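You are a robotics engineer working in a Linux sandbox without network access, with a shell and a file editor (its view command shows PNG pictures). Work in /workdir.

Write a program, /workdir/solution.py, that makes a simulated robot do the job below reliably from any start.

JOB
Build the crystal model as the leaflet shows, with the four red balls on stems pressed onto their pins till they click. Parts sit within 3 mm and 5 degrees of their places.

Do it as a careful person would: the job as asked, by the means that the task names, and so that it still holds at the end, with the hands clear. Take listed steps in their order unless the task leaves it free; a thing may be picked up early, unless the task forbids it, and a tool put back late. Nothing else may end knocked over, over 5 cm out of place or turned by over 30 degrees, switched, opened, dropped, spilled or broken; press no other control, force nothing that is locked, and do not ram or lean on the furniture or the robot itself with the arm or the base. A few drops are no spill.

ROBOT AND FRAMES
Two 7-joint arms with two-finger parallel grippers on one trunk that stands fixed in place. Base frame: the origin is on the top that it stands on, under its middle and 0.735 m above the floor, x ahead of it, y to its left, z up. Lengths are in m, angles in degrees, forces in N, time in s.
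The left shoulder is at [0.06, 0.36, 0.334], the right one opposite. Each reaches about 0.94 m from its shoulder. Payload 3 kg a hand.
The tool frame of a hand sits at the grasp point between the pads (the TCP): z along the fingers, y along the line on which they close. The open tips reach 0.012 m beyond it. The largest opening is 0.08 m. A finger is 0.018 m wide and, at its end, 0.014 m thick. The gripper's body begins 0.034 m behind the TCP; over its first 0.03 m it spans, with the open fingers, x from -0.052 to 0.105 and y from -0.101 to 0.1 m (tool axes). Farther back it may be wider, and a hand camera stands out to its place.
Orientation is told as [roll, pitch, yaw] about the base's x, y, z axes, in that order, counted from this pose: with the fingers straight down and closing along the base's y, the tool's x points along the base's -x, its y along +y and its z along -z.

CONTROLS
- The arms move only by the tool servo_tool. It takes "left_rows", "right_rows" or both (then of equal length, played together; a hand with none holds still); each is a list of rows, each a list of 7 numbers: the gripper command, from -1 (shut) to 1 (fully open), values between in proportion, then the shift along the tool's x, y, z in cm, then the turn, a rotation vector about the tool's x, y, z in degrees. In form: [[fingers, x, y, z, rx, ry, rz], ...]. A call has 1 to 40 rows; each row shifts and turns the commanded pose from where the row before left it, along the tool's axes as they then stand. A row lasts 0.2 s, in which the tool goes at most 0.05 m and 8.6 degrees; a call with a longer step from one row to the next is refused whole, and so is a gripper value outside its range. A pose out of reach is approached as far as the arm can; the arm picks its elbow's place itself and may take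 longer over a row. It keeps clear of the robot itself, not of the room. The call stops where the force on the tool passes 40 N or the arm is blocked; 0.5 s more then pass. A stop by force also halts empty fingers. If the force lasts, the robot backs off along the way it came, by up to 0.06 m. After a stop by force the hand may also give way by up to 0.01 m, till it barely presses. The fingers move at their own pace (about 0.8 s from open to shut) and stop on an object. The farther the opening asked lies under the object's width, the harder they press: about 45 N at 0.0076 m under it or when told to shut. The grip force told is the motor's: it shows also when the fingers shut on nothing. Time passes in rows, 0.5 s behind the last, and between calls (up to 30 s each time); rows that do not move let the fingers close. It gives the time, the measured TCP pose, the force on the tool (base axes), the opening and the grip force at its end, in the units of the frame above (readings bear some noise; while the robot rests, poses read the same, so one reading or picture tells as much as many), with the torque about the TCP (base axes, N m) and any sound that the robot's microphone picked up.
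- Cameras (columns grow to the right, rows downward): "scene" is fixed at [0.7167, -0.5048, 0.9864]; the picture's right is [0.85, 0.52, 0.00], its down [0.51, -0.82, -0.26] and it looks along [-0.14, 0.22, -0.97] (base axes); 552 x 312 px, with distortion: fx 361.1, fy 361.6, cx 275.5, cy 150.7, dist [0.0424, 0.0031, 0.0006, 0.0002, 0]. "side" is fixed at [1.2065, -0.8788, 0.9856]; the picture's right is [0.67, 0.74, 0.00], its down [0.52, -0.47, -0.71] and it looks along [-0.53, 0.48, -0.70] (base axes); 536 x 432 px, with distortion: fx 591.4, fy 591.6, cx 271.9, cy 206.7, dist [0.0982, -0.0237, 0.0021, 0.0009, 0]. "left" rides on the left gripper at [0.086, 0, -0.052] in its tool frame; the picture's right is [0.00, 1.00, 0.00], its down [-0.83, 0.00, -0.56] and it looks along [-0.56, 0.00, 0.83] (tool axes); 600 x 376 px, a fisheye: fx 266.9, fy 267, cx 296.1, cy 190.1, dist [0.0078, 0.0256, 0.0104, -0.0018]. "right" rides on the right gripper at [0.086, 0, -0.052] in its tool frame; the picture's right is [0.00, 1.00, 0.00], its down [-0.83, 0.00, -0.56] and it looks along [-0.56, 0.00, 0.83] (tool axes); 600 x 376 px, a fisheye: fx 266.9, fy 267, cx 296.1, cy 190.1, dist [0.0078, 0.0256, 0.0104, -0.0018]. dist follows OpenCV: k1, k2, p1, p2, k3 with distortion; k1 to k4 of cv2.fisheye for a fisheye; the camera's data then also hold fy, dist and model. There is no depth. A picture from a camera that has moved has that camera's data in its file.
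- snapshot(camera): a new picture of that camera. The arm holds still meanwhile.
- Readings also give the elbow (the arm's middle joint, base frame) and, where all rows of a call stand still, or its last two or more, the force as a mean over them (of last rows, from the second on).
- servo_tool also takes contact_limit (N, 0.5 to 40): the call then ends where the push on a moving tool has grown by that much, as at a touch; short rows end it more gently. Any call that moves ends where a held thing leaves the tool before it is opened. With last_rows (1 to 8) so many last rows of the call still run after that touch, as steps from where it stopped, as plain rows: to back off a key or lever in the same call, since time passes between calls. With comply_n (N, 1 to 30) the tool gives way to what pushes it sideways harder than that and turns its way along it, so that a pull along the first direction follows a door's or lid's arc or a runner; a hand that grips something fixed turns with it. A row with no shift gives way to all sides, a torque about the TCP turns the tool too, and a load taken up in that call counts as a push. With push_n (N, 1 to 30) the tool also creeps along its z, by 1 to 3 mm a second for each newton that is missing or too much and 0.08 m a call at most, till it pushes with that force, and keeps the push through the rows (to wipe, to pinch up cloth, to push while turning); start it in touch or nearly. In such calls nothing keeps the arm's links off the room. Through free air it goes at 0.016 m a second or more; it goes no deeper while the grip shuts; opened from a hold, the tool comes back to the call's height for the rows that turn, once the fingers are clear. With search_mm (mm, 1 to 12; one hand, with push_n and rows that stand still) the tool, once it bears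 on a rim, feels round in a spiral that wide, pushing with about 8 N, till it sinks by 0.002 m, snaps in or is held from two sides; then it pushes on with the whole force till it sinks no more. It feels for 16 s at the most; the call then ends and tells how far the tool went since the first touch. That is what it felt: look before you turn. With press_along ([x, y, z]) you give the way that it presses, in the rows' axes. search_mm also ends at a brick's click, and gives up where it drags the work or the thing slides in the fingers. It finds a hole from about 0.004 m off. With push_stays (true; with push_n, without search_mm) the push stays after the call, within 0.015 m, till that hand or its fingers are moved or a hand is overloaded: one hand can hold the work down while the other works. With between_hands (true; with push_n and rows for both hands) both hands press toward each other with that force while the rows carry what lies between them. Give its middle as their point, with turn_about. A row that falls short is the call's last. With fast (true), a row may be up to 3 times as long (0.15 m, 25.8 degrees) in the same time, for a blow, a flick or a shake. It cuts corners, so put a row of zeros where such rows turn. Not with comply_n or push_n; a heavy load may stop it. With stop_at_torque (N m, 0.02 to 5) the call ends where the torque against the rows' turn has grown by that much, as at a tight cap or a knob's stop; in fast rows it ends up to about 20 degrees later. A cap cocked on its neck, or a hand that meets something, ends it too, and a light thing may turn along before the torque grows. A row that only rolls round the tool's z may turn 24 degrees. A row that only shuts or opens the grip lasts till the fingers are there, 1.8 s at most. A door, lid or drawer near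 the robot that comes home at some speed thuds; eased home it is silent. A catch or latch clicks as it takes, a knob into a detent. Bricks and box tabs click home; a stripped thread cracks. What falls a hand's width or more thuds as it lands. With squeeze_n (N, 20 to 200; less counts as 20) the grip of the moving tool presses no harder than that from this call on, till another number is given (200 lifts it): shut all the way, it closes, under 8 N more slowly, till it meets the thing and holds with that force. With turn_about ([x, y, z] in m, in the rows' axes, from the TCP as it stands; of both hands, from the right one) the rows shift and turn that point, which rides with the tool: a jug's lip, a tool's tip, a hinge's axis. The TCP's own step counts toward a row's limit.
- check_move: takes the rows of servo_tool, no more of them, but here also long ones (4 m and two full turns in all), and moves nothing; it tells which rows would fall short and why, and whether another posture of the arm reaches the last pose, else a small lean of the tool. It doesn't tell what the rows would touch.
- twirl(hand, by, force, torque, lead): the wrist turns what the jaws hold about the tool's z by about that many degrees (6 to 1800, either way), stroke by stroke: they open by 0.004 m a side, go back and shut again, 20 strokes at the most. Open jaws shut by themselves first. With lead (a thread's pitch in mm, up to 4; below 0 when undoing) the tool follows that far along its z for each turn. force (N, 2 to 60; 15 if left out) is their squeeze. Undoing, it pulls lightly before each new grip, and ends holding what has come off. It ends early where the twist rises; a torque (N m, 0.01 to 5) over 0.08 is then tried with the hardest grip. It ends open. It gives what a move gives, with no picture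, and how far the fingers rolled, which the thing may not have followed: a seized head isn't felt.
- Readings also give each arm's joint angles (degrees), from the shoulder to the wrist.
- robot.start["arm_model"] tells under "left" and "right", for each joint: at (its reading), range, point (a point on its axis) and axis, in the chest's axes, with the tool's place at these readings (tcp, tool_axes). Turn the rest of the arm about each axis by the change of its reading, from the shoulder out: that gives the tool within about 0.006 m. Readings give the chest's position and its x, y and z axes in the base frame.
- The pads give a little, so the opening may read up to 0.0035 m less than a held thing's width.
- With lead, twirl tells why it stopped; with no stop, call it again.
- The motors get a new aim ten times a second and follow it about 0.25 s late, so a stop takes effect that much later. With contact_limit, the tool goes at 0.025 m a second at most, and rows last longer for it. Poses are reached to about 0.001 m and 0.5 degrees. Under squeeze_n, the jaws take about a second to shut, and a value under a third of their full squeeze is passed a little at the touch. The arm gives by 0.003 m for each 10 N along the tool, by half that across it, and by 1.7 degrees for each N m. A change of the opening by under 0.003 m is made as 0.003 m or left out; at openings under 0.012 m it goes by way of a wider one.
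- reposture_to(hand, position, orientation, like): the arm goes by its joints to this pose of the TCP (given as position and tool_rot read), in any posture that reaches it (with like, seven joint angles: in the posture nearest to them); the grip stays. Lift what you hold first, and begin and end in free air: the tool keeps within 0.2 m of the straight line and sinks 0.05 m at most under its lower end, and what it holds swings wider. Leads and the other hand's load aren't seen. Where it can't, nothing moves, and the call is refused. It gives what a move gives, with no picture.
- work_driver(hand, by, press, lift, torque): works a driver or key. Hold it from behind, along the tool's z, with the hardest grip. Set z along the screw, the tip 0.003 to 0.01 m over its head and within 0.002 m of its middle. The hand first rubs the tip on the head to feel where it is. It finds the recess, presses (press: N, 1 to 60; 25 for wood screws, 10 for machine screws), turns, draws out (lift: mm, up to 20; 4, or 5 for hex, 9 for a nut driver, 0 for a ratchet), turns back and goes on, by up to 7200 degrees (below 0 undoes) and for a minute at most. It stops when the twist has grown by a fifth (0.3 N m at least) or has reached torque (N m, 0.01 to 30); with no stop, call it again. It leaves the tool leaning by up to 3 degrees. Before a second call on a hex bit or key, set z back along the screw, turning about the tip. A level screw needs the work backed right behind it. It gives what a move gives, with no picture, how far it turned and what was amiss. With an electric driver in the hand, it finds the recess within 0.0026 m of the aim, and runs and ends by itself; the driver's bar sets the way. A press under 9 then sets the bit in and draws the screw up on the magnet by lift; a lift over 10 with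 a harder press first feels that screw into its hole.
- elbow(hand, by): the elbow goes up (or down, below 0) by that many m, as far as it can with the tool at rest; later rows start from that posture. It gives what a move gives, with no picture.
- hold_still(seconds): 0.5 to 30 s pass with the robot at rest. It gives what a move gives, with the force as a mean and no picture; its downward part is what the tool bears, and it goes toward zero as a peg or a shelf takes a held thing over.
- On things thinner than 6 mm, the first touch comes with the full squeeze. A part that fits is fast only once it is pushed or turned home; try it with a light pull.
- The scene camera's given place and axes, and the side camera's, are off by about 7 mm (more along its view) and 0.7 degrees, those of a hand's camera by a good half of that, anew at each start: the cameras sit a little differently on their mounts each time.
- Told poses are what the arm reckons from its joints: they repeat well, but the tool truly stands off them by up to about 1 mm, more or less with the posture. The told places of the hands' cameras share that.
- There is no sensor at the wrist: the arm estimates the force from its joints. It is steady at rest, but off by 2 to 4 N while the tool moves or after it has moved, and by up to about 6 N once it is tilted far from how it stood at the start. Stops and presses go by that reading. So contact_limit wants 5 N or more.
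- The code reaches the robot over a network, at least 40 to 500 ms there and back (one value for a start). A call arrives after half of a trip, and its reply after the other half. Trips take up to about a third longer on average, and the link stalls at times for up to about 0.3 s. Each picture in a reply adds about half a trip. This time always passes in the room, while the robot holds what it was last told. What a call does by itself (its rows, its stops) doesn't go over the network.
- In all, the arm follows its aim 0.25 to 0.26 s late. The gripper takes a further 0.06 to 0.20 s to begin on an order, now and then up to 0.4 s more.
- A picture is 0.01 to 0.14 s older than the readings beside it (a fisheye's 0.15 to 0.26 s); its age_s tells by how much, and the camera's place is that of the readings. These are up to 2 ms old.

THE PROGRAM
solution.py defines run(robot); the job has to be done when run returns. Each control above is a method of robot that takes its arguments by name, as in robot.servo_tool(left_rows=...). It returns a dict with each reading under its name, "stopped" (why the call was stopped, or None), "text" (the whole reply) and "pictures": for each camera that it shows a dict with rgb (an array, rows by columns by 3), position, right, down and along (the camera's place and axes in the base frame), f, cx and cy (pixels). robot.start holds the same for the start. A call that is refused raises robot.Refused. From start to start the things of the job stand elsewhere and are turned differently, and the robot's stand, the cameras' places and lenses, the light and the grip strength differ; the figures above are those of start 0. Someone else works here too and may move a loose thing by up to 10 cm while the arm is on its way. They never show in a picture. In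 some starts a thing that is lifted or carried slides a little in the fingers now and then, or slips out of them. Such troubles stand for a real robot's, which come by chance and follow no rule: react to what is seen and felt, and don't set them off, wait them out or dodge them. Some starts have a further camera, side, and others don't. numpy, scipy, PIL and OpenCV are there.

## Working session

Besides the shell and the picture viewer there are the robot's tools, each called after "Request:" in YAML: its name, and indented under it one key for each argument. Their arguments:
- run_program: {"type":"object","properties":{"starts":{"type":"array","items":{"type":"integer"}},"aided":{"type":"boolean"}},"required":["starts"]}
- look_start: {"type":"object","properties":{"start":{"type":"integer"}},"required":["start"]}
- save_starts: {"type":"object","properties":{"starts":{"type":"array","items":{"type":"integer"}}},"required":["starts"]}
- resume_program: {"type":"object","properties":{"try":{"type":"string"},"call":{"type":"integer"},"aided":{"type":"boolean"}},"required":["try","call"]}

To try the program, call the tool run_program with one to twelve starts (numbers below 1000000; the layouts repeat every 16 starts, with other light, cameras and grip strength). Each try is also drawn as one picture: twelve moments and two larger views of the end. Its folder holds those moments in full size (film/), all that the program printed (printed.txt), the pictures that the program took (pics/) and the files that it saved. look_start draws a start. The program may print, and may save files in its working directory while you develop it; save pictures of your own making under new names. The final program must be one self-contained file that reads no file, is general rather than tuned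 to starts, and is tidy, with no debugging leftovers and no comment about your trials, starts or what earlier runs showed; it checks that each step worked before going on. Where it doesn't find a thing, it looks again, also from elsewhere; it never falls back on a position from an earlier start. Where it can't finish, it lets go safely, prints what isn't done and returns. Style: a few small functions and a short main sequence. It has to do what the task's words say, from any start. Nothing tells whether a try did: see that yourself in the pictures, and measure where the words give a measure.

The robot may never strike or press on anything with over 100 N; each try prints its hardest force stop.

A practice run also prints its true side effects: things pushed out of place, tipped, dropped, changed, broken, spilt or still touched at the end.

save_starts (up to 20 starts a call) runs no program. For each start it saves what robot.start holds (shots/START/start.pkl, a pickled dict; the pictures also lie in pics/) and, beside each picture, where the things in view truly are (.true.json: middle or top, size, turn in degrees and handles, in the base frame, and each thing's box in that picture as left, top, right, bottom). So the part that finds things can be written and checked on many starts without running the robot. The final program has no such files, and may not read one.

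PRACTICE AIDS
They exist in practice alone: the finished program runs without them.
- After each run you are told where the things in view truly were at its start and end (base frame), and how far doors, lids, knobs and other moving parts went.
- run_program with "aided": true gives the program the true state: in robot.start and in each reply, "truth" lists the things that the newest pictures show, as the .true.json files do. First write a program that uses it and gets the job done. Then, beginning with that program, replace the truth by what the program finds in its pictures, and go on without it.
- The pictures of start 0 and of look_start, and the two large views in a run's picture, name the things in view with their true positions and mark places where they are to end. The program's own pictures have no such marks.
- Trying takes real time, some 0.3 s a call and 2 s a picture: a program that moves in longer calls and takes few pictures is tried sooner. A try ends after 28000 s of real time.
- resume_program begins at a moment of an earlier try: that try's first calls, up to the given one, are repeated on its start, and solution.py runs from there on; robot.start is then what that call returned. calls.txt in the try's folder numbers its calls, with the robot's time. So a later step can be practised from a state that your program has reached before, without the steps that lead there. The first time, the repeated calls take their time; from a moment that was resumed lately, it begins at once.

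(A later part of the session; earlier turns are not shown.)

Request:
run_program:
  starts: [58,59,60,61,69,85,71,66,63,65,74,77]

```text
start 58: the program ran to its end; ended at 941 s after 484 calls; force stops 0; side effects: none; picture: runs/015_start58/film.png
truly, at the start (base frame, m): strontium ball middle [0.7, -0.373, 0.027], turned 2.0 degrees; spacer tube middle [0.17, -0.274, 0.044], turned -25.0 degrees; strontium ball middle [0.698, -0.301, 0.027], turned 2.0 degrees; strontium ball middle [0.772, -0.37, 0.027], turned 2.0 degrees; spacer tube middle [0.214, -0.295, 0.044], turned -25.0 degrees; strontium ball middle [0.77, -0.298, 0.027], turned 2.0 degrees; strontium ball middle [0.844, -0.367, 0.027], turned 2.0 degrees; spacer tube middle [0.303, -0.336, 0.044], turned -25.0 degrees; strontium ball middle [0.842, -0.295, 0.027], turned 2.0 degrees; strontium ball middle [0.916, -0.365, 0.027], turned 2.0 degrees; spacer tube middle [0.347, -0.357, 0.044], turned -25.0 degrees; strontium ball middle [0.914, -0.293, 0.027], turned 2.0 degrees; oxygen ball middle [0.695, -0.229, 0.022], turned 2.0 degrees; oxygen ball middle [0.767, -0.226, 0.022], turned 2.0 degrees; titanium ball middle [0.258, -0.316, 0.049], turned -25.0 degrees; oxygen stem middle [0.206, -0.203, 0.053], turned 65.0 degrees
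truly, at the end (base frame, m): strontium ball middle [0.496, -0.294, 0.041], turned 18.0 degrees; spacer tube middle [0.605, -0.295, 0.096], turned -62.0 degrees; strontium ball middle [0.606, -0.295, 0.041], turned 138.0 degrees; strontium ball middle [0.605, -0.185, 0.041], turned 63.0 degrees; spacer tube middle [0.495, -0.295, 0.096], turned 27.0 degrees; strontium ball middle [0.495, -0.185, 0.041], turned 11.0 degrees; strontium ball middle [0.495, -0.185, 0.151], turned 18.0 degrees; spacer tube middle [0.605, -0.185, 0.096], turned 2.0 degrees; strontium ball middle [0.605, -0.185, 0.151], turned 12.0 degrees; strontium ball middle [0.605, -0.295, 0.151], turned -86.0 degrees; spacer tube middle [0.495, -0.185, 0.096], turned 4.0 degrees; strontium ball middle [0.495, -0.295, 0.151], turned -55.0 degrees; oxygen ball middle [0.55, -0.24, 0.151], turned -100.0 degrees; oxygen ball middle [0.55, -0.24, 0.041], turned 41.0 degrees; titanium ball middle [0.55, -0.24, 0.096], turned -27.0 degrees; oxygen stem middle [0.55, -0.295, 0.067], turned -72.0 degrees
Starting afresh, since the arm did not get where it was sent (stopped in row 4 (right hand): the held thing left the tool; the commanded pose is now the measured one).
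Starting afresh, since the arm did not get where it was sent (stopped in row 6 (right hand): the held thing left the tool; the commanded pose is now the measured one).

start 59: the program ran to its end; ended at 758 s after 393 calls; force stops 0; side effects: none; picture: runs/015_start59/film.png
truly, at the start (base frame, m): strontium ball middle [0.72, -0.326, 0.027], turned 8.0 degrees; spacer tube middle [0.199, -0.3, 0.044], turned 23.0 degrees; strontium ball middle [0.709, -0.255, 0.027], turned 8.0 degrees; strontium ball middle [0.791, -0.316, 0.027], turned 8.0 degrees; spacer tube middle [0.244, -0.281, 0.044], turned 23.0 degrees; strontium ball middle [0.781, -0.245, 0.027], turned 8.0 degrees; strontium ball middle [0.862, -0.306, 0.027], turned 8.0 degrees; spacer tube middle [0.334, -0.243, 0.044], turned 23.0 degrees; strontium ball middle [0.852, -0.234, 0.027], turned 8.0 degrees; strontium ball middle [0.933, -0.295, 0.027], turned 8.0 degrees; spacer tube middle [0.38, -0.224, 0.044], turned 23.0 degrees; strontium ball middle [0.923, -0.224, 0.027], turned 8.0 degrees; oxygen ball middle [0.699, -0.183, 0.022], turned 8.0 degrees; oxygen ball middle [0.77, -0.173, 0.022], turned 8.0 degrees; titanium ball middle [0.289, -0.262, 0.049], turned 23.0 degrees; oxygen stem middle [0.171, -0.225, 0.053], turned 113.0 degrees
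truly, at the end (base frame, m): strontium ball middle [0.495, -0.185, 0.041], turned 26.0 degrees; spacer tube middle [0.605, -0.294, 0.096], turned 40.0 degrees; strontium ball middle [0.605, -0.185, 0.041], turned 24.0 degrees; strontium ball middle [0.606, -0.295, 0.041], turned 20.0 degrees; spacer tube middle [0.496, -0.295, 0.096], turned 44.0 degrees; strontium ball middle [0.495, -0.295, 0.041], turned 14.0 degrees; strontium ball middle [0.606, -0.185, 0.151], turned -71.0 degrees; spacer tube middle [0.605, -0.185, 0.096], turned 45.0 degrees; strontium ball middle [0.496, -0.185, 0.151], turned -61.0 degrees; strontium ball middle [0.605, -0.294, 0.151], turned -102.0 degrees; spacer tube middle [0.496, -0.185, 0.096], turned 45.0 degrees; strontium ball middle [0.495, -0.295, 0.151], turned -77.0 degrees; oxygen ball middle [0.551, -0.24, 0.041], turned 23.0 degrees; oxygen ball middle [0.55, -0.239, 0.151], turned 23.0 degrees; titanium ball middle [0.55, -0.24, 0.096], turned 29.0 degrees; oxygen stem middle [0.55, -0.295, 0.067], turned -27.0 degrees

start 60: the program ran to its end; ended at 857 s after 403 calls; force stops 0; side effects: none; picture: runs/015_start60/film.png
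truly, at the start (base frame, m): strontium ball middle [0.717, -0.314, 0.027], turned -20.0 degrees; spacer tube middle [0.193, -0.278, 0.044], turned -26.0 degrees; strontium ball middle [0.742, -0.246, 0.027], turned -20.0 degrees; strontium ball middle [0.785, -0.338, 0.027], turned -20.0 degrees; spacer tube middle [0.237, -0.3, 0.044], turned -26.0 degrees; strontium ball middle [0.809, -0.271, 0.027], turned -20.0 degrees; strontium ball middle [0.852, -0.363, 0.027], turned -20.0 degrees; spacer tube middle [0.325, -0.342, 0.044], turned -26.0 degrees; strontium ball middle [0.877, -0.295, 0.027], turned -20.0 degrees; strontium ball middle [0.92, -0.387, 0.027], turned -20.0 degrees; spacer tube middle [0.369, -0.363, 0.044], turned -26.0 degrees; strontium ball middle [0.945, -0.32, 0.027], turned -20.0 degrees; oxygen ball middle [0.766, -0.178, 0.022], turned -20.0 degrees; oxygen ball middle [0.834, -0.203, 0.022], turned -20.0 degrees; titanium ball middle [0.281, -0.321, 0.049], turned -26.0 degrees; oxygen stem middle [0.23, -0.208, 0.053], turned 64.0 degrees
truly, at the end (base frame, m): strontium ball middle [0.495, -0.185, 0.041], turned 3.0 degrees; spacer tube middle [0.606, -0.295, 0.096], turned -14.0 degrees; strontium ball middle [0.604, -0.185, 0.041], turned 13.0 degrees; strontium ball middle [0.495, -0.295, 0.041], turned 5.0 degrees; spacer tube middle [0.495, -0.295, 0.096], turned 17.0 degrees; strontium ball middle [0.605, -0.295, 0.041], turned 3.0 degrees; strontium ball middle [0.495, -0.185, 0.151], turned 9.0 degrees; spacer tube middle [0.605, -0.185, 0.096], turned -18.0 degrees; strontium ball middle [0.605, -0.185, 0.151], turned -116.0 degrees; strontium ball middle [0.496, -0.295, 0.151], turned -106.0 degrees; spacer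 tube middle [0.495, -0.185, 0.096], turned 4.0 degrees; strontium ball middle [0.606, -0.295, 0.151], turned -143.0 degrees; oxygen ball middle [0.55, -0.24, 0.041], turned -5.0 degrees; oxygen ball middle [0.55, -0.24, 0.151], turned -1.0 degrees; titanium ball middle [0.55, -0.24, 0.096], turned 79.0 degrees; oxygen stem middle [0.55, -0.295, 0.067], turned -69.0 degrees

start 61: the program ran to its end; ended at 878 s after 429 calls; force stops 0; side effects: none; picture: runs/015_start61/film.png
truly, at the start (base frame, m): strontium ball middle [0.691, -0.382, 0.027], turned 2.0 degrees; spacer tube middle [0.211, -0.268, 0.044], turned -2.0 degrees; strontium ball middle [0.688, -0.31, 0.027], turned 2.0 degrees; strontium ball middle [0.762, -0.38, 0.027], turned 2.0 degrees; spacer tube middle [0.26, -0.27, 0.044], turned -2.0 degrees; strontium ball middle [0.76, -0.308, 0.027], turned 2.0 degrees; strontium ball middle [0.834, -0.377, 0.027], turned 2.0 degrees; spacer tube middle [0.358, -0.273, 0.044], turned -2.0 degrees; strontium ball middle [0.832, -0.305, 0.027], turned 2.0 degrees; strontium ball middle [0.906, -0.374, 0.027], turned 2.0 degrees; spacer tube middle [0.407, -0.274, 0.044], turned -2.0 degrees; strontium ball middle [0.904, -0.302, 0.027], turned 2.0 degrees; oxygen ball middle [0.685, -0.238, 0.022], turned 2.0 degrees; oxygen ball middle [0.757, -0.236, 0.022], turned 2.0 degrees; titanium ball middle [0.309, -0.271, 0.049], turned -2.0 degrees; oxygen stem middle [0.217, -0.188, 0.053], turned 88.0 degrees
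truly, at the end (base frame, m): strontium ball middle [0.606, -0.295, 0.041], turned 21.0 degrees; spacer tube middle [0.605, -0.295, 0.096], turned 11.0 degrees; strontium ball middle [0.494, -0.185, 0.041], turned -134.0 degrees; strontium ball middle [0.495, -0.295, 0.041], turned 20.0 degrees; spacer tube middle [0.495, -0.295, 0.096], turned 5.0 degrees; strontium ball middle [0.606, -0.185, 0.041], turned 12.0 degrees; strontium ball middle [0.606, -0.185, 0.151], turned 18.0 degrees; spacer tube middle [0.605, -0.184, 0.096], turned 11.0 degrees; strontium ball middle [0.496, -0.185, 0.151], turned 13.0 degrees; strontium ball middle [0.605, -0.295, 0.151], turned -102.0 degrees; spacer tube middle [0.495, -0.185, 0.096], turned -21.0 degrees; strontium ball middle [0.495, -0.294, 0.151], turned -90.0 degrees; oxygen ball middle [0.55, -0.239, 0.151], turned -99.0 degrees; oxygen ball middle [0.55, -0.24, 0.041], turned 41.0 degrees; titanium ball middle [0.551, -0.24, 0.096], turned 38.0 degrees; oxygen stem middle [0.55, -0.295, 0.067], turned -34.0 degrees
Starting afresh, since the arm did not get where it was sent (stopped in row 5 (right hand): the held thing left the tool; the commanded pose is now the measured one).

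start 69: the program ran to its end; ended at 795 s after 391 calls; force stops 0; side effects: none; picture: runs/015_start69/film.png
truly, at the start (base frame, m): strontium ball middle [0.713, -0.361, 0.027], turned -6.0 degrees; spacer tube middle [0.168, -0.361, 0.044], turned 1.0 degrees; strontium ball middle [0.721, -0.29, 0.027], turned -6.0 degrees; strontium ball middle [0.785, -0.369, 0.027], turned -6.0 degrees; spacer tube middle [0.217, -0.36, 0.044], turned 1.0 degrees; strontium ball middle [0.793, -0.297, 0.027], turned -6.0 degrees; strontium ball middle [0.856, -0.377, 0.027], turned -6.0 degrees; spacer tube middle [0.315, -0.358, 0.044], turned 1.0 degrees; strontium ball middle [0.864, -0.305, 0.027], turned -6.0 degrees; strontium ball middle [0.928, -0.384, 0.027], turned -6.0 degrees; spacer tube middle [0.364, -0.357, 0.044], turned 1.0 degrees; strontium ball middle [0.936, -0.313, 0.027], turned -6.0 degrees; oxygen ball middle [0.729, -0.218, 0.022], turned -6.0 degrees; oxygen ball middle [0.8, -0.226, 0.022], turned -6.0 degrees; titanium ball middle [0.266, -0.359, 0.049], turned 1.0 degrees; oxygen stem middle [0.17, -0.28, 0.053], turned 91.0 degrees
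truly, at the end (base frame, m): strontium ball middle [0.496, -0.185, 0.041], turned 9.0 degrees; spacer tube middle [0.604, -0.295, 0.096], turned 7.0 degrees; strontium ball middle [0.606, -0.185, 0.041], turned 6.0 degrees; strontium ball middle [0.496, -0.295, 0.041], turned 9.0 degrees; spacer tube middle [0.495, -0.295, 0.096], turned 1.0 degrees; strontium ball middle [0.605, -0.295, 0.041], turned 4.0 degrees; strontium ball middle [0.495, -0.185, 0.151], turned -64.0 degrees; spacer tube middle [0.605, -0.185, 0.096], turned 17.0 degrees; strontium ball middle [0.606, -0.185, 0.151], turned -70.0 degrees; strontium ball middle [0.605, -0.296, 0.151], turned -109.0 degrees; spacer tube middle [0.494, -0.185, 0.096], turned 15.0 degrees; strontium ball middle [0.495, -0.295, 0.151], turned -39.0 degrees; oxygen ball middle [0.55, -0.241, 0.041], turned 11.0 degrees; oxygen ball middle [0.55, -0.241, 0.151], turned 14.0 degrees; titanium ball middle [0.55, -0.24, 0.096], turned 61.0 degrees; oxygen stem middle [0.55, -0.295, 0.067], turned -50.0 degrees

start 85: the program ran to its end; ended at 746 s after 393 calls; force stops 0; side effects: none; picture: runs/015_start85/film.png
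truly, at the start (base frame, m): strontium ball middle [0.713, -0.361, 0.027], turned -6.0 degrees; spacer tube middle [0.168, -0.361, 0.044], turned 1.0 degrees; strontium ball middle [0.721, -0.29, 0.027], turned -6.0 degrees; strontium ball middle [0.785, -0.369, 0.027], turned -6.0 degrees; spacer tube middle [0.217, -0.36, 0.044], turned 1.0 degrees; strontium ball middle [0.793, -0.297, 0.027], turned -6.0 degrees; strontium ball middle [0.856, -0.377, 0.027], turned -6.0 degrees; spacer tube middle [0.315, -0.358, 0.044], turned 1.0 degrees; strontium ball middle [0.864, -0.305, 0.027], turned -6.0 degrees; strontium ball middle [0.928, -0.384, 0.027], turned -6.0 degrees; spacer tube middle [0.364, -0.357, 0.044], turned 1.0 degrees; strontium ball middle [0.936, -0.313, 0.027], turned -6.0 degrees; oxygen ball middle [0.729, -0.218, 0.022], turned -6.0 degrees; oxygen ball middle [0.8, -0.226, 0.022], turned -6.0 degrees; titanium ball middle [0.266, -0.359, 0.049], turned 1.0 degrees; oxygen stem middle [0.17, -0.28, 0.053], turned 91.0 degrees
truly, at the end (base frame, m): strontium ball middle [0.495, -0.185, 0.041], turned 9.0 degrees; spacer tube middle [0.606, -0.295, 0.096], turned 2.0 degrees; strontium ball middle [0.605, -0.185, 0.041], turned 5.0 degrees; strontium ball middle [0.495, -0.295, 0.041], turned 3.0 degrees; spacer tube middle [0.496, -0.295, 0.096], turned 61.0 degrees; strontium ball middle [0.606, -0.295, 0.041], turned 4.0 degrees; strontium ball middle [0.496, -0.185, 0.151], turned -65.0 degrees; spacer tube middle [0.605, -0.186, 0.096], turned 13.0 degrees; strontium ball middle [0.606, -0.185, 0.151], turned -70.0 degrees; strontium ball middle [0.605, -0.295, 0.151], turned -109.0 degrees; spacer tube middle [0.495, -0.185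, 0.096], turned 16.0 degrees; strontium ball middle [0.495, -0.295, 0.151], turned -40.0 degrees; oxygen ball middle [0.55, -0.24, 0.041], turned 10.0 degrees; oxygen ball middle [0.551, -0.24, 0.151], turned 13.0 degrees; titanium ball middle [0.55, -0.24, 0.096], turned 55.0 degrees; oxygen stem middle [0.55, -0.295, 0.067], turned -50.0 degrees

start 71: the program ran to its end; ended at 869 s after 404 calls; force stops 0; side effects: none; picture: runs/015_start71/film.png
truly, at the start (base frame, m): strontium ball middle [0.72, -0.294, 0.027], turned -2.0 degrees; spacer tube middle [0.168, -0.322, 0.044], turned -6.0 degrees; strontium ball middle [0.723, -0.222, 0.027], turned -2.0 degrees; strontium ball middle [0.792, -0.296, 0.027], turned -2.0 degrees; spacer tube middle [0.217, -0.326, 0.044], turned -6.0 degrees; strontium ball middle [0.795, -0.224, 0.027], turned -2.0 degrees; strontium ball middle [0.864, -0.298, 0.027], turned -2.0 degrees; spacer tube middle [0.315, -0.336, 0.044], turned -6.0 degrees; strontium ball middle [0.867, -0.226, 0.027], turned -2.0 degrees; strontium ball middle [0.936, -0.301, 0.027], turned -2.0 degrees; spacer tube middle [0.363, -0.34, 0.044], turned -6.0 degrees; strontium ball middle [0.939, -0.229, 0.027], turned -2.0 degrees; oxygen ball middle [0.725, -0.15, 0.022], turned -2.0 degrees; oxygen ball middle [0.797, -0.152, 0.022], turned -2.0 degrees; titanium ball middle [0.266, -0.331, 0.049], turned -6.0 degrees; oxygen stem middle [0.179, -0.242, 0.053], turned 84.0 degrees
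truly, at the end (base frame, m): strontium ball middle [0.495, -0.185, 0.041], turned 5.0 degrees; spacer tube middle [0.605, -0.295, 0.096], turned -25.0 degrees; strontium ball middle [0.606, -0.185, 0.041], turned 16.0 degrees; strontium ball middle [0.495, -0.295, 0.041], turned 6.0 degrees; spacer tube middle [0.495, -0.295, 0.096], turned 59.0 degrees; strontium ball middle [0.605, -0.295, 0.041], turned 19.0 degrees; strontium ball middle [0.495, -0.185, 0.151], turned -66.0 degrees; spacer tube middle [0.606, -0.185, 0.096], turned 4.0 degrees; strontium ball middle [0.605, -0.184, 0.151], turned -101.0 degrees; strontium ball middle [0.495, -0.295, 0.151], turned -111.0 degrees; spacer tube middle [0.495, -0.185, 0.096], turned 6.0 degrees; strontium ball middle [0.605, -0.295, 0.151], turned -130.0 degrees; oxygen ball middle [0.55, -0.24, 0.041], turned -3.0 degrees; oxygen ball middle [0.55, -0.24, 0.151], turned -2.0 degrees; titanium ball middle [0.55, -0.24, 0.096], turned 62.0 degrees; oxygen stem middle [0.55, -0.295, 0.067], turned -50.0 degrees

start 66: the program ran to its end; ended at 895 s after 407 calls; force stops 0; side effects: none; picture: runs/015_start66/film.png
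truly, at the start (base frame, m): strontium ball middle [0.715, -0.335, 0.027], turned -1.0 degrees; spacer tube middle [0.187, -0.35, 0.044], turned 23.0 degrees; strontium ball middle [0.716, -0.263, 0.027], turned -1.0 degrees; strontium ball middle [0.787, -0.336, 0.027], turned -1.0 degrees; spacer tube middle [0.232, -0.331, 0.044], turned 23.0 degrees; strontium ball middle [0.788, -0.264, 0.027], turned -1.0 degrees; strontium ball middle [0.859, -0.336, 0.027], turned -1.0 degrees; spacer tube middle [0.322, -0.292, 0.044], turned 23.0 degrees; strontium ball middle [0.86, -0.264, 0.027], turned -1.0 degrees; strontium ball middle [0.931, -0.337, 0.027], turned -1.0 degrees; spacer tube middle [0.367, -0.273, 0.044], turned 23.0 degrees; strontium ball middle [0.932, -0.265, 0.027], turned -1.0 degrees; oxygen ball middle [0.717, -0.191, 0.022], turned -1.0 degrees; oxygen ball middle [0.789, -0.192, 0.022], turned -1.0 degrees; titanium ball middle [0.277, -0.311, 0.049], turned 23.0 degrees; oxygen stem middle [0.159, -0.275, 0.053], turned 113.0 degrees
truly, at the end (base frame, m): strontium ball middle [0.496, -0.185, 0.041], turned 12.0 degrees; spacer tube middle [0.606, -0.296, 0.096], turned 5.0 degrees; strontium ball middle [0.606, -0.186, 0.041], turned 22.0 degrees; strontium ball middle [0.496, -0.295, 0.041], turned 11.0 degrees; spacer tube middle [0.496, -0.296, 0.096], turned 58.0 degrees; strontium ball middle [0.605, -0.295, 0.041], turned 6.0 degrees; strontium ball middle [0.496, -0.186, 0.151], turned -63.0 degrees; spacer tube middle [0.606, -0.186, 0.096], turned 70.0 degrees; strontium ball middle [0.606, -0.186, 0.151], turned -67.0 degrees; strontium ball middle [0.605, -0.296, 0.151], turned -122.0 degrees; spacer tube middle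 [0.496, -0.186, 0.096], turned 36.0 degrees; strontium ball middle [0.496, -0.295, 0.151], turned -51.0 degrees; oxygen ball middle [0.551, -0.241, 0.041], turned 37.0 degrees; oxygen ball middle [0.551, -0.24, 0.151], turned 2.0 degrees; titanium ball middle [0.551, -0.24, 0.096], turned 73.0 degrees; oxygen stem middle [0.551, -0.295, 0.067], turned -19.0 degrees

start 63: the program ran to its end; ended at 741 s after 393 calls; force stops 0; side effects: none; picture: runs/015_start63/film.png
truly, at the start (base frame, m): strontium ball middle [0.741, -0.37, 0.027], turned 6.0 degrees; spacer tube middle [0.205, -0.361, 0.044], turned -3.0 degrees; strontium ball middle [0.733, -0.298, 0.027], turned 6.0 degrees; strontium ball middle [0.813, -0.362, 0.027], turned 6.0 degrees; spacer tube middle [0.254, -0.364, 0.044], turned -3.0 degrees; strontium ball middle [0.805, -0.29, 0.027], turned 6.0 degrees; strontium ball middle [0.884, -0.354, 0.027], turned 6.0 degrees; spacer tube middle [0.352, -0.369, 0.044], turned -3.0 degrees; strontium ball middle [0.876, -0.283, 0.027], turned 6.0 degrees; strontium ball middle [0.956, -0.346, 0.027], turned 6.0 degrees; spacer tube middle [0.401, -0.372, 0.044], turned -3.0 degrees; strontium ball middle [0.948, -0.275, 0.027], turned 6.0 degrees; oxygen ball middle [0.725, -0.227, 0.022], turned 6.0 degrees; oxygen ball middle [0.797, -0.219, 0.022], turned 6.0 degrees; titanium ball middle [0.303, -0.366, 0.049], turned -3.0 degrees; oxygen stem middle [0.212, -0.282, 0.053], turned 87.0 degrees
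truly, at the end (base frame, m): strontium ball middle [0.606, -0.185, 0.041], turned 22.0 degrees; spacer tube middle [0.605, -0.294, 0.096], turned 29.0 degrees; strontium ball middle [0.496, -0.185, 0.041], turned 16.0 degrees; strontium ball middle [0.606, -0.295, 0.041], turned 23.0 degrees; spacer tube middle [0.496, -0.295, 0.096], turned 59.0 degrees; strontium ball middle [0.495, -0.295, 0.041], turned 15.0 degrees; strontium ball middle [0.605, -0.184, 0.151], turned -114.0 degrees; spacer tube middle [0.605, -0.185, 0.096], turned 14.0 degrees; strontium ball middle [0.496, -0.185, 0.151], turned -89.0 degrees; strontium ball middle [0.605, -0.295, 0.151], turned -115.0 degrees; spacer tube middle [0.495, -0.185, 0.096], turned 15.0 degrees; strontium ball middle [0.495, -0.295, 0.151], turned -104.0 degrees; oxygen ball middle [0.55, -0.24, 0.041], turned 40.0 degrees; oxygen ball middle [0.551, -0.24, 0.151], turned 25.0 degrees; titanium ball middle [0.55, -0.239, 0.096], turned 13.0 degrees; oxygen stem middle [0.55, -0.295, 0.067], turned -45.0 degrees

start 65: the program ran to its end; ended at 803 s after 398 calls; force stops 0; side effects: none; picture: runs/015_start65/film.png
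truly, at the start (base frame, m): strontium ball middle [0.687, -0.373, 0.027], turned 1.0 degrees; spacer tube middle [0.185, -0.326, 0.044], turned 9.0 degrees; strontium ball middle [0.685, -0.301, 0.027], turned 1.0 degrees; strontium ball middle [0.759, -0.371, 0.027], turned 1.0 degrees; spacer tube middle [0.234, -0.318, 0.044], turned 9.0 degrees; strontium ball middle [0.757, -0.299, 0.027], turned 1.0 degrees; strontium ball middle [0.831, -0.369, 0.027], turned 1.0 degrees; spacer tube middle [0.331, -0.303, 0.044], turned 9.0 degrees; strontium ball middle [0.829, -0.297, 0.027], turned 1.0 degrees; strontium ball middle [0.903, -0.368, 0.027], turned 1.0 degrees; spacer tube middle [0.379, -0.295, 0.044], turned 9.0 degrees; strontium ball middle [0.901, -0.296, 0.027], turned 1.0 degrees; oxygen ball middle [0.683, -0.229, 0.022], turned 1.0 degrees; oxygen ball middle [0.755, -0.227, 0.022], turned 1.0 degrees; titanium ball middle [0.282, -0.311, 0.049], turned 9.0 degrees; oxygen stem middle [0.176, -0.247, 0.053], turned 99.0 degrees
truly, at the end (base frame, m): strontium ball middle [0.605, -0.294, 0.041], turned -14.0 degrees; spacer tube middle [0.606, -0.295, 0.096], turned -7.0 degrees; strontium ball middle [0.495, -0.185, 0.041], turned 26.0 degrees; strontium ball middle [0.605, -0.185, 0.041], turned 18.0 degrees; spacer tube middle [0.495, -0.295, 0.096], turned 29.0 degrees; strontium ball middle [0.495, -0.294, 0.041], turned 11.0 degrees; strontium ball middle [0.495, -0.185, 0.151], turned 17.0 degrees; spacer tube middle [0.605, -0.185, 0.096], turned 26.0 degrees; strontium ball middle [0.605, -0.185, 0.151], turned 11.0 degrees; strontium ball middle [0.605, -0.295, 0.151], turned -88.0 degrees; spacer tube middle [0.495, -0.185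, 0.096], turned 26.0 degrees; strontium ball middle [0.495, -0.295, 0.151], turned -93.0 degrees; oxygen ball middle [0.55, -0.24, 0.151], turned -101.0 degrees; oxygen ball middle [0.55, -0.24, 0.041], turned 6.0 degrees; titanium ball middle [0.55, -0.24, 0.096], turned 52.0 degrees; oxygen stem middle [0.55, -0.295, 0.067], turned -36.0 degrees

start 74: the program ran to its end; ended at 978 s after 472 calls; force stops 0; side effects: none; picture: runs/015_start74/film.png
truly, at the start (base frame, m): strontium ball middle [0.7, -0.373, 0.027], turned 2.0 degrees; spacer tube middle [0.17, -0.274, 0.044], turned -25.0 degrees; strontium ball middle [0.698, -0.301, 0.027], turned 2.0 degrees; strontium ball middle [0.772, -0.37, 0.027], turned 2.0 degrees; spacer tube middle [0.214, -0.295, 0.044], turned -25.0 degrees; strontium ball middle [0.77, -0.298, 0.027], turned 2.0 degrees; strontium ball middle [0.844, -0.367, 0.027], turned 2.0 degrees; spacer tube middle [0.303, -0.336, 0.044], turned -25.0 degrees; strontium ball middle [0.842, -0.295, 0.027], turned 2.0 degrees; strontium ball middle [0.916, -0.365, 0.027], turned 2.0 degrees; spacer tube middle [0.347, -0.357, 0.044], turned -25.0 degrees; strontium ball middle [0.914, -0.293, 0.027], turned 2.0 degrees; oxygen ball middle [0.695, -0.229, 0.022], turned 2.0 degrees; oxygen ball middle [0.767, -0.226, 0.022], turned 2.0 degrees; titanium ball middle [0.258, -0.316, 0.049], turned -25.0 degrees; oxygen stem middle [0.206, -0.203, 0.053], turned 65.0 degrees
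truly, at the end (base frame, m): strontium ball middle [0.609, -0.291, 0.041], turned 22.0 degrees; spacer tube middle [0.608, -0.292, 0.096], turned -59.0 degrees; strontium ball middle [0.491, -0.189, 0.041], turned 16.0 degrees; strontium ball middle [0.601, -0.182, 0.041], turned 22.0 degrees; spacer tube middle [0.499, -0.298, 0.096], turned -45.0 degrees; strontium ball middle [0.498, -0.299, 0.041], turned 16.0 degrees; strontium ball middle [0.492, -0.188, 0.151], turned 21.0 degrees; spacer tube middle [0.601, -0.182, 0.096], turned -5.0 degrees; strontium ball middle [0.601, -0.181, 0.151], turned 16.0 degrees; strontium ball middle [0.609, -0.292, 0.151], turned -83.0 degrees; spacer tube middle [0.49, -0.189, 0.096], turned 10.0 degrees; strontium ball middle [0.499, -0.298, 0.151], turned -55.0 degrees; oxygen ball middle [0.55, -0.24, 0.151], turned -96.0 degrees; oxygen ball middle [0.549, -0.239, 0.041], turned 34.0 degrees; titanium ball middle [0.549, -0.239, 0.096], turned -19.0 degrees; oxygen stem middle [0.553, -0.295, 0.067], turned -74.0 degrees
Starting afresh, since the arm did not get where it was sent (out of reach).
Starting afresh, since the arm did not get where it was sent (stopped in row 1 (right hand): the held thing left the tool; the commanded pose is now the measured one).
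Starting afresh, since the arm did not get where it was sent (stopped in row 7 (right hand): the held thing left the tool; the commanded pose is now the measured one).

start 77: the program ran to its end; ended at 768 s after 394 calls; force stops 0; side effects: none; picture: runs/015_start77/film.png
truly, at the start (base frame, m): strontium ball middle [0.691, -0.382, 0.027], turned 2.0 degrees; spacer tube middle [0.211, -0.268, 0.044], turned -2.0 degrees; strontium ball middle [0.688, -0.31, 0.027], turned 2.0 degrees; strontium ball middle [0.762, -0.38, 0.027], turned 2.0 degrees; spacer tube middle [0.26, -0.27, 0.044], turned -2.0 degrees; strontium ball middle [0.76, -0.308, 0.027], turned 2.0 degrees; strontium ball middle [0.834, -0.377, 0.027], turned 2.0 degrees; spacer tube middle [0.358, -0.273, 0.044], turned -2.0 degrees; strontium ball middle [0.832, -0.305, 0.027], turned 2.0 degrees; strontium ball middle [0.906, -0.374, 0.027], turned 2.0 degrees; spacer tube middle [0.407, -0.274, 0.044], turned -2.0 degrees; strontium ball middle [0.904, -0.302, 0.027], turned 2.0 degrees; oxygen ball middle [0.685, -0.238, 0.022], turned 2.0 degrees; oxygen ball middle [0.757, -0.236, 0.022], turned 2.0 degrees; titanium ball middle [0.309, -0.271, 0.049], turned -2.0 degrees; oxygen stem middle [0.217, -0.188, 0.053], turned 88.0 degrees
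truly, at the end (base frame, m): strontium ball middle [0.605, -0.295, 0.041], turned 21.0 degrees; spacer tube middle [0.606, -0.295, 0.096], turned 10.0 degrees; strontium ball middle [0.495, -0.185, 0.041], turned 24.0 degrees; strontium ball middle [0.495, -0.295, 0.041], turned 20.0 degrees; spacer tube middle [0.495, -0.295, 0.096], turned 7.0 degrees; strontium ball middle [0.605, -0.185, 0.041], turned 12.0 degrees; strontium ball middle [0.606, -0.185, 0.151], turned 19.0 degrees; spacer tube middle [0.605, -0.185, 0.096], turned 12.0 degrees; strontium ball middle [0.495, -0.185, 0.151], turned 14.0 degrees; strontium ball middle [0.605, -0.295, 0.151], turned -102.0 degrees; spacer tube middle [0.495, -0.184, 0.096], turned 10.0 degrees; strontium ball middle [0.495, -0.294, 0.151], turned -92.0 degrees; oxygen ball middle [0.55, -0.24, 0.151], turned -99.0 degrees; oxygen ball middle [0.551, -0.24, 0.041], turned 40.0 degrees; titanium ball middle [0.55, -0.24, 0.096], turned 9.0 degrees; oxygen stem middle [0.55, -0.295, 0.067], turned -34.0 degrees
```

```bash
cd /workdir && python3 dev/anom.py 015
```

```text
===== 015_start58 slots 19 real time 1.77e+03 cpu 142 | 
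1 green t=98.1  green ball [697.7 -300.0 27.0] [50.4 -0.0 0.0] short 0 
   #5 move [495.7 -184.0 208.4] [60.0 0.30 0.14]  stopped in row 4 the held thing left the tool; None [0.50 0.70 -0.20] [3.0 23.3 2.6 105.7 -1.2 50.8 -44.1]
   #5 ! setback: the arm did not get where it was sent (stopped in row 4 the held thing left the tool; the commanded pose is now the measured one)
   #5 ! survey 1 18 False
15 green t=718  green ball [844.5 -367.1 27.0] [44.5 -0.0 0.0] short 0 
   #54 down to 187 of 151
17 green t=782  green ball [914.3 -292.6 27.0] [154.5 30.0 0.00] short 0 
   #60 move [494.7 -293.9 208.7] [90.0 30.6 -0.66]  stopped in row 6 the held thing left the tool; thud [1.5 1.2 2.4] [1.7 45.3 6.0 76.9 -33.9 36.1 -125.7]
   #60 ! setback: the arm did not get where it was sent (stopped in row 6 the held thing left the tool; the commanded pose is now the measured one)
   #60 ! survey 17 2 False
   #61 grip [2.1 0.71 -2.7] axis [0.00 0.14 0.00] share 0.683 gap 40
   #63 down to 166 of 157
===== 015_start59 slots 19 real time 1.44e+03 cpu 96.6 | 
===== 015_start60 slots 19 real time 1.54e+03 cpu 107 | 
9 red t=448  red ball on a stem [225.3 -203.6 82.0] [43.4 50.0 0.0] short 0 
   #30 hover [3.7 -1.4 -0.01] share 0.917
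14 red t=657  red ball [833.6 -201.9 21.5] [41.6 -0.0 0.0] short 3.01 
   #46 hover [-3.7 2.8 -0.01] share 0.875
15 green t=690  green ball [851.1 -362.7 27.0] [29.8 -0.0 0.0] short 0 
   #49 hover [-2.0 3.8 -0.01] share 0.797
18 green t=800  green ball [944.3 -319.6 27.0] [182.6 42.0 0.00] short 0 
   #58 drift [8.4 10.4]
===== 015_start61 slots 19 real time 1.57e+03 cpu 124 | 
1 green t=104  green ball [688.1 -309.6 27.0] [34.6 -0.0 0.0] short 0 
   #5 move [495.9 -184.0 208.8] [60.0 0.11 -0.07]  stopped in row 5 the held thing left the tool; thud [0.90 -0.10 -1.3] [1.9 21.5 3.0 108.0 -1.6 50.4 -29.0
   #5 ! setback: the arm did not get where it was sent (stopped in row 5 the held thing left the tool; the commanded pose is now the measured one)
   #5 ! survey 1 18 False
===== 015_start63 slots 19 real time 1.44e+03 cpu 98.1 | 
===== 015_start65 slots 19 real time 1.51e+03 cpu 102 | 
10 spacer t=494  spacer tube [379.7 -295.2 66.0] [41.5 -0.0 0.0] short 0 
   #36 ! slid [-0.13 0.56 -11.2] 0.469 0.641
   #36 grip [-0.38 0.50 11.2] axis [-0.18 -0.54 0.00] share 0.641 gap 13.3
===== 015_start66 slots 19 real time 1.62e+03 cpu 99.7 | 
2 green t=145  green ball [716.8 -264.6 27.0] [38.3 -0.0 0.0] short 0 
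   #9 down to 187 of 147
15 green t=722  green ball [860.3 -338.3 27.0] [121.6 10.0 0.0] short 0 
   #51 ! turned 0.319
17 green t=793  green ball [933.4 -266.9 27.0] [171.1 42.0 0.00] short 3.01 
   #59 down to 188 of 152
   #60 down to 189 of 152
===== 015_start69 slots 19 real time 1.53e+03 cpu 102 | 
11 spacer t=519  spacer tube [314.8 -358.8 66.0] [45.3 20.0 0.0] short 0 
   #38 ! slid [0.71 1.6 -7.1] 0.5 0.797
   #38 grip [-3.8 0.60 6.0] axis [0.30 0.33 0.11] share 0.797 gap 13.4
===== 015_start71 slots 19 real time 1.63e+03 cpu 103 | 
17 green t=766  green ball [935.3 -301.4 27.0] [183.8 39.0 -0.00] short 6.01 
   #58 down to 189 of 157
   #59 down to 188 of 157
===== 015_start74 slots 19 real time 1.79e+03 cpu 148 | 
0 red t=47.9  red ball [766.6 -225.7 21.5] [40.8 -0.0 0.0] short 3.01 
   #3 move [550.4 -239.4 145.5] [60.0 0.56 0.15]  stopped in row 7 the held thing left the tool; thud [-0.60 -0.10 2.7] [5.8 8.5 8.0 136.2 -2.4 35.6 -44.3]
   #3 down to 159 of 142
   #3 move [550.3 -239.5 188.9] [59.9 0.30 0.0]  None None [-0.50 1.1 -18.3] [5.6 5.8 8.2 135.8 -1.7 38.7 -44.9]
   #3 ! setback: the arm did not get where it was sent (out of reach)
   #3 move [520.0 -300.0 330.0] [30.0 0.0 0.0]  stopped in row 1 the held thing left the tool; None [1.1 1.0 0.70] [5.6 3.1 8.3 135.0 -1.0 42.0 -45.4]
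   #3 ! setback: the arm did not get where it was sent (stopped in row 1 the held thing left the tool; the commanded pose is now the measured one)
   #3 ! survey 1 18 False
6 red t=324  red ball on a stem [377.5 -282.9 82.0] [28.6 -0.0 0.0] short 0 
   #19 move [377.8 -282.5 107.0] [28.7 -0.15 0.28]  stopped in row 7 the held thing left the tool; None [0.80 -0.70 2.2] [11.6 -6.9 2.5 169.1 2.2 17.8 -16.8]
   #19 ! setback: the arm did not get where it was sent (stopped in row 7 the held thing left the tool; the commanded pose is now the measured one)
   #19 ! survey 6 13 False
9 red t=554  red ball on a stem [205.3 -202.5 82.0] [47.3 50.0 0.0] short 0 
   #35 down to 109 of 96
   #36 down to 109 of 96
   #36 ! side [0.30 0.58 3.1] axis [2.5 -1.5 2.9] share 0.703
===== 015_start77 slots 19 real time 1.42e+03 cpu 103 | 
10 spacer t=467  spacer tube [407.1 -274.8 66.0] [43.8 -0.0 0.0] short 0 
   #37 move [493.9 -186.7 149.2] [60.2 0.50 -0.06]  stopped in row 19 the force on the tool change None [-1.4 3.5 1.7] [20.4 4.8 1.5 143.4 -1.0 32.1 -37.3]
===== 015_start85 slots 19 real time 1.45e+03 cpu 102 | 
```

```bash
cd /workdir && sed -n 1,200p runs/015_start74/log.txt | awk '/^== 0/,/^== 2/' | cut -c1-250 | grep -v "^   green\|^   tube\|     red"; grep -n "" runs/015_start74/calls.txt | sed -n 22,48p | cut -c1-200
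```

```text
== 0 red ball Post(x=0.0, y=0.0, tip=0.1645) t 47.9
  plan red ball [766.6 -225.7 21.5] [40.8 -0.0 0.0] short 3.01 cost 8.5 room 7.23 
    drift [2.7 1.5]
    hover [-0.59 0.22 -0.00] share 0.844 q [8.6 48.0 2.7 83.7 -2.7 48.4 -28.4]
      #1 hover
    shut [0.89 0.41 2.7] [-0.30 0.0 1.1]
    grip [1.1 1.0 2.9] axis [-0.08 -0.23 -0.00] share 0.719 gap 30.4
      #2 grip
  setting 3.09 60 0.141
    grip [0.20 1.2 3.0] axis [0.13 -0.23 0.00] share 0.75 gap 30.4
      #3 grip
    plate [0.02 0.29] 0.0252 share 0.863
    miss [1.2 -0.02 -16.8] [-0.50 0.26 0.15]
    move [550.4 -239.4 145.5] [60.0 0.56 0.15] miss [-0.14 -0.08 16.7] [-0.10 -0.26 -0.15] stopped in row 7 (right hand): the held thing left the tool; thud [-0.60 -0.10 2.7] [5.8 8.5 8.0 136.2 -2.4 35.6 -44.3]
    down to 159 of 142 [-0.60 -0.10 2.7]
    move [550.3 -239.5 188.9] [59.9 0.30 0.0] miss [-0.40 -0.50 -5.8] [0.10 0.0 0.0] None None [-0.50 1.1 -18.3] [5.6 5.8 8.2 135.8 -1.7 38.7 -44.9]
  ! setback: the arm did not get where it was sent (out of reach)
    move [520.0 -300.0 330.0] [30.0 0.0 0.0] miss [30.5 60.8 -122.7] [30.0 0.20 -0.10] stopped in row 1 (right hand): the held thing left the tool; None [1.1 1.0 0.70] [5.6 3.1 8.3 135.0 -1.0 42.0 -45.4]
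  ! setback: the arm did not get where it was sent (stopped in row 1 (right hand): the held thing left the tool; the commanded pose is now the measured one)
    elbow [6.3 1.3] [2.0 0.27] 1.2
    elbow [68.5 37.5] [27.5 6.6] 4.1
    elbow [27.5 6.6] [0.60 0.25] 1.8
plate [548.8 -239.7] 3.84 0.818
    filled 0.96
   red ball on a stem [262.7 -229.2 81.9] [0.0 0.0 1.0]
   red ball on a stem [320.1 -256.1 81.9] [0.0 0.0 1.0]
   red ball on a stem [377.5 -282.9 81.8] [0.0 0.0 1.0]
   red ball on a stem [205.4 -202.4 82.0] [0.0 0.0 1.0]
   red ball [694.7 -228.4 20.9] [-0.00 0.00 1.00]
   blue ball [257.6 -315.2 49.4] [0.0 0.0 1.0]
  ! survey 1 18 False
== 1 green ball Post(x=-0.055, y=0.055, tip=0.17) t 144
  plan green ball [697.2 -300.2 27.0] [50.4 -0.0 0.0] short 0 cost 4.78 room 9.33 
    drift [1.1 1.2]
    hover [-0.41 0.19 -0.00] share 0.781 q [4.3 35.2 1.1 106.5 -1.6 38.3 -43.7]
      #4 hover
    shut [-0.06 0.17 -0.49] [-1.5 0.30 1.5]
    grip [-0.07 0.96 -0.60] axis [-0.17 -0.11 -0.00] share 0.859 gap 40.2
      #5 grip
  setting 3.27 63.8 0.147
    grip [-0.50 0.96 -0.80] axis [0.10 -0.00 0.00] share 0.797 gap 40.2
      #6 grip
    plate [0.04 0.23] 0.0504 share 0.894
    miss [0.29 0.09 -11.6] [-0.16 -0.19 0.13]
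    down to 148 of 147 [0.20 0.30 1.3]
    move [490.6 -189.1 147.2] [63.9 0.10 0.06] miss [-0.14 0.16 0.05] [0.08 0.10 -0.16] None thud [0.20 0.30 1.6] [11.0 4.8 10.5 144.5 -2.0 30.8 -40.8]
    filled 0.797
== 2 green ball Post(x=0.055, y=0.055, tip=0.17) t 192
22:22 36.0 s servo_tool
23:23 36.2 s snapshot
24:24 41.8 s servo_tool
25:25 45.9 s reposture_to
26:26 47.9 s reposture_to
27:27 75.8 s servo_tool
28:28 76.0 s check_move
29:29 78.2 s servo_tool
30:30 78.5 s snapshot
31:31 80.0 s servo_tool
32:32 82.4 s servo_tool
33:33 84.2 s servo_tool
34:34 86.5 s servo_tool
35:35 87.8 s servo_tool
36:36 88.0 s snapshot
37:37 92.7 s servo_tool
38:38 92.9 s snapshot
39:39 95.2 s servo_tool
40:40 97.2 s servo_tool
41:41 99.0 s servo_tool
42:42 99.9 s servo_tool
43:43 102.8 s servo_tool
44:44 104.0 s reposture_to
45:45 106.9 s servo_tool
46:46 107.3 s snapshot
47:47 109.9 s servo_tool
48:48 110.1 s snapshot
```

```bash
cd /workdir && awk '/^== 9/,/^== 10/' runs/015_start74/log.txt | cut -c1-200; awk '/^== 10/,/^== 11/' runs/015_start77/log.txt | cut -c1-220;  awk '/^== 17/,/^== 18/' runs/015_start66/log.txt | cut -c1-200; awk '/^== 17/,/^== 18/' runs/015_start71/log.txt | cut -c1-200; head -30 runs/015_start60/log.txt | grep -v "^   " | cut -c1-200
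```

```text
== 9 red ball on a stem Post(x=0.0, y=-0.055, tip=0.034) t 554
  plan red ball on a stem [205.3 -202.5 82.0] [47.3 50.0 0.0] short 0 cost 11.8 room 32.2 
    elbow [12.9 1.2] [3.3 0.16] 1.3
    drift [0.20 0.06]
    hover [0.37 0.51 -0.01] share 0.979 q [47.6 -1.5 -0.20 155.6 -0.20 75.9 -0.10]
      #32 hover
    shut [0.35 0.14 0.12] [1.0 0.40 3.9]
    grip [-0.50 1.1 1.1] axis [0.00 -0.00 0.00] share 0.854 gap 30
      #33 grip
  setting 5.36 -86.1 0.096
    grip [0.41 0.26 1.1] axis [-0.00 0.0 -0.00] share 0.812 gap 30
      #34 grip
    plate [-0.36 0.18] -0.0688 share 0.829
    miss [0.79 1.0 -0.39] [0.16 -0.20 0.10]
    grip [0.16 0.24 1.2] axis [-0.00 -0.00 -0.00] share 0.792 gap 30
      #35 grip
    plate [0.33 -0.75] 0.0681 share 0.866
    miss [0.89 0.29 1.8] [0.16 -0.20 0.10]
    move [552.8 -295.9 97.6] [-86.1 49.9 0.00] miss [0.51 0.61 12.2] [-0.06 -0.30 -0.00] stopped in row 4 (right hand): the force on the tool changed None [-0.80 -1.4 2.6] [16.6 24.3 -23.6 127.9 67.2 
    down to 109 of 96 [-0.80 -1.4 2.6]
    grip [0.15 0.21 0.86] axis [-0.00 -0.00 -0.00] share 0.833 gap 30
      #36 grip
    plate [0.16 -0.36] 0.00192 share 0.86
    miss [-0.44 1.2 0.44] [0.16 -0.20 0.10]
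    move [552.9 -294.5 97.4] [-86.1 49.9 0.00] miss [0.04 -0.19 12.3] [-0.16 0.20 -0.00] stopped in row 3 (right hand): the force on the tool changed None [-0.90 -0.80 2.6] [16.2 24.4 -23.4 127.9 67.4
    down to 109 of 96 [-0.90 -0.80 2.6]
  ! side [0.30 0.58 3.1] axis [2.5 -1.5 2.9] share 0.703
      #37 side
      #38 side
      #39 side
    elbow [18.3 4.7] [0.60 0.35] 1.5
  setting 5.73 -86.1 0.096
    grip [0.47 0.35 0.70] axis [0.00 0.00 0.00] share 0.854 gap 30
      #40 grip
    plate [-0.66 0.39] -0.0722 share 0.856
    miss [-0.77 0.31 0.14] [-0.04 -0.25 0.24]
    grip [0.30 0.27 0.91] axis [0.00 0.0 0.00] share 0.792 gap 30
      #41 grip
    plate [0.73 -0.31] 0.0937 share 0.885
    miss [0.01 -2.2 -0.39] [0.26 0.25 0.14]
    down to 97.6 of 96 [2.1 -0.40 3.0]
    press 95.6 97.7 [-1.0 -0.80 8.3] None
    press 93.6 97.2 [-1.7 -0.70 13.5] None
    move [553.4 -295.9 91.6] [-85.9 51.3 6.4] miss [0.75 -0.07 5.0] [0.27 0.12 0.08] None snap [-4.7 -0.60 17.5] [-2.9 23.2 -3.5 130.7 69.9 58.3 25.9]
    press 91.6 96.6 [-4.7 -0.60 17.5] snap
    filled 1
== 10 spacer tube Post(x=-0.055, y=0.055, tip=0.17) t 668
== 10 spacer tube Post(x=-0.055, y=0.055, tip=0.17) t 467
  plan spacer tube [407.1 -274.8 66.0] [43.8 -0.0 0.0] short 0 cost 3 room 15.8 
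    elbow [20.1 8.4] [1.4 0.41] 1.5
    drift [1.6 0.24]
    hover [-0.49 -0.04 -0.00] share 0.828 q [15.2 -6.4 -1.6 164.1 -0.30 22.2 -29.7]
      #35 hover
    shut [0.04 -0.04 -0.10] [-2.3 1.0 1.3]
    grip [-0.95 0.01 0.39] axis [-0.08 -0.24 -0.00] share 0.75 gap 13.8
      #36 grip
  setting 1.59 60.2 0.147
    grip [-1.3 0.25 1.2] axis [0.02 -0.06 0.00] share 0.719 gap 13.8
      #37 grip
    plate [-0.60 0.49] 0.0377 share 0.852
    miss [-1.5 0.32 -11.7] [0.17 -0.00 0.04]
    move [493.9 -186.7 149.2] [60.2 0.50 -0.06] miss [0.34 1.2 2.4] [-0.17 0.00 -0.04] stopped in row 19 (right hand): the force on the tool change None [-1.4 3.5 1.7] [20.4 4.8 1.5 143.4 -1.0 32.1 -37.3]
    down to 150 of 147 [-1.4 3.5 1.7]
    filled 0.679
== 11 spacer tube Post(x=0.055, y=0.055, tip=0.17) t 502
== 17 green ball Post(x=-0.055, y=-0.055, tip=0.17) t 793
  plan green ball [933.4 -266.9 27.0] [171.1 42.0 0.00] short 3.01 cost 17 room 3.88 
    elbow [10.3 4.9] [2.3 0.74] 1.4
    drift [8.0 5.0]
    hover [-1.0 0.86 -0.00] share 0.641 q [0.30 70.6 8.0 55.3 -49.7 17.9 -128.0]
      #57 hover
    shut [1.8 0.23 3.1] [0.0 -1.4 5.5]
    grip [2.1 0.37 2.2] axis [0.12 -0.57 0.11] share 0.672 gap 40
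      #58 grip
  setting 0.833 120 0.152
    grip [2.7 0.29 2.1] axis [-0.03 -0.34 -0.02] share 0.828 gap 40
      #59 grip
    plate [0.23 -0.24] -0.241 share 0.985
    miss [-1.1 1.6 -14.7] [-0.77 0.21 -0.62]
    move [494.5 -292.6 152.7] [119.9 43.0 0.08] miss [0.40 0.02 34.5] [-0.13 0.09 0.12] stopped in row 4 (right hand): the force on the tool changed None [3.3 -3.0 0.90] [23.6 -2.2 -3.5 148.6 -65.4 48
    down to 188 of 152 [3.3 -3.0 0.90]
    grip [2.4 0.41 2.3] axis [-0.34 -0.46 -0.32] share 0.875 gap 40
      #60 grip
    plate [0.02 0.07] -0.0354 share 1
    miss [0.25 -0.94 -0.03] [0.03 0.27 -0.77]
    move [495.4 -293.8 153.0] [119.9 43.5 -0.57] miss [0.05 -0.16 35.5] [-0.23 -0.37 -0.23] stopped in row 4 (right hand): the force on the tool changed None [2.0 -2.7 2.3] [23.2 -2.8 -3.6 149.0 -66.4
    down to 189 of 152 [2.0 -2.7 2.3]
  setting 0.597 120 0.151
    grip [2.5 0.14 2.1] axis [-0.20 -0.50 -0.19] share 0.828 gap 39.6
      #61 grip
    plate [0.07 0.05] 0.0036 share 1
    miss [-0.14 0.04 -12.0] [-0.35 0.57 -0.56]
    down to 152 of 151 [1.4 -1.4 2.9]
    filled 0.75
== 18 green ball Post(x=0.055, y=-0.055, tip=0.17) t 847
== 17 green ball Post(x=-0.055, y=-0.055, tip=0.17) t 766
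  plan green ball [935.3 -301.4 27.0] [183.8 39.0 -0.00] short 6.01 cost 20.4 room 3.86 
    elbow [9.4 31.6] [1.1 5.2] 1.8
    elbow [1.1 5.2] [0.80 5.4] 1.2
    elbow [0.80 5.4] [0.80 5.4] 1
    drift [0.10 0.81]
    hover [-0.43 -0.12 -0.00] share 0.484 q [3.8 68.2 0.10 61.3 0.70 11.5 -180.9]
      #56 hover
    shut [2.2 -0.10 5.6] [1.6 1.2 1.2]
    grip [1.0 0.67 5.8] axis [-0.28 -0.91 -0.22] share 0.766 gap 39.7
      #57 grip
  setting 0.765 75.1 0.157
    grip [2.6 1.4 5.6] axis [-0.42 -0.22 -0.35] share 0.781 gap 39.7
      #58 grip
    plate [-0.14 0.37] -0.0372 share 1
    miss [1.1 3.6 -12.7] [-0.36 0.31 -0.68]
    move [496.2 -289.7 160.6] [75.1 40.1 -1.2] miss [0.23 -0.77 30.9] [-0.04 -0.01 0.08] stopped in row 4 (right hand): the force on the tool changed None [-0.40 3.7 1.9] [102.5 54.0 -83.6 133.5 20.2 
    down to 189 of 157 [-0.40 3.7 1.9]
    grip [2.5 1.0 5.8] axis [-0.20 -0.13 -0.17] share 0.75 gap 39.7
      #59 grip
    plate [0.33 0.04] -0.0478 share 1
    miss [-0.47 -0.28 0.77] [0.04 0.15 -0.43]
    move [495.7 -291.0 160.9] [75.1 40.2 -1.5] miss [0.17 1.2 29.5] [0.16 0.05 0.03] stopped in row 4 (right hand): the force on the tool changed None [-1.1 4.1 2.7] [102.8 53.8 -83.4 133.8 19.7 62.3 
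    down to 188 of 157 [-1.1 4.1 2.7]
  setting 0.151 75.1 0.151
    grip [2.8 1.3 5.5] axis [0.09 0.03 0.07] share 0.797 gap 39.7
      #60 grip
    plate [-0.35 -0.07] -0.0255 share 1
    miss [0.05 0.36 -12.4] [-0.14 -0.08 0.22]
    down to 152 of 151 [0.30 1.7 2.3]
    filled 0.766
== 18 green ball Post(x=0.055, y=-0.055, tip=0.17) t 822
calib 100 14 [2.3 5.6 -2.6] [0.08 -0.26 -0.02] 1.31
plate [548.6 -238.3] -0.218 0.761
leaflet 375 [0.60 -0.10 0.0] [-0.03 -0.87 0.49] -0.167 0.225 0.274
== 0 red ball Post(x=0.0, y=0.0, tip=0.1645) t 49.9
  plan red ball [766.1 -176.9 21.5] [44.5 -0.0 0.0] short 3.01 cost 8.6 room 7.23 
```

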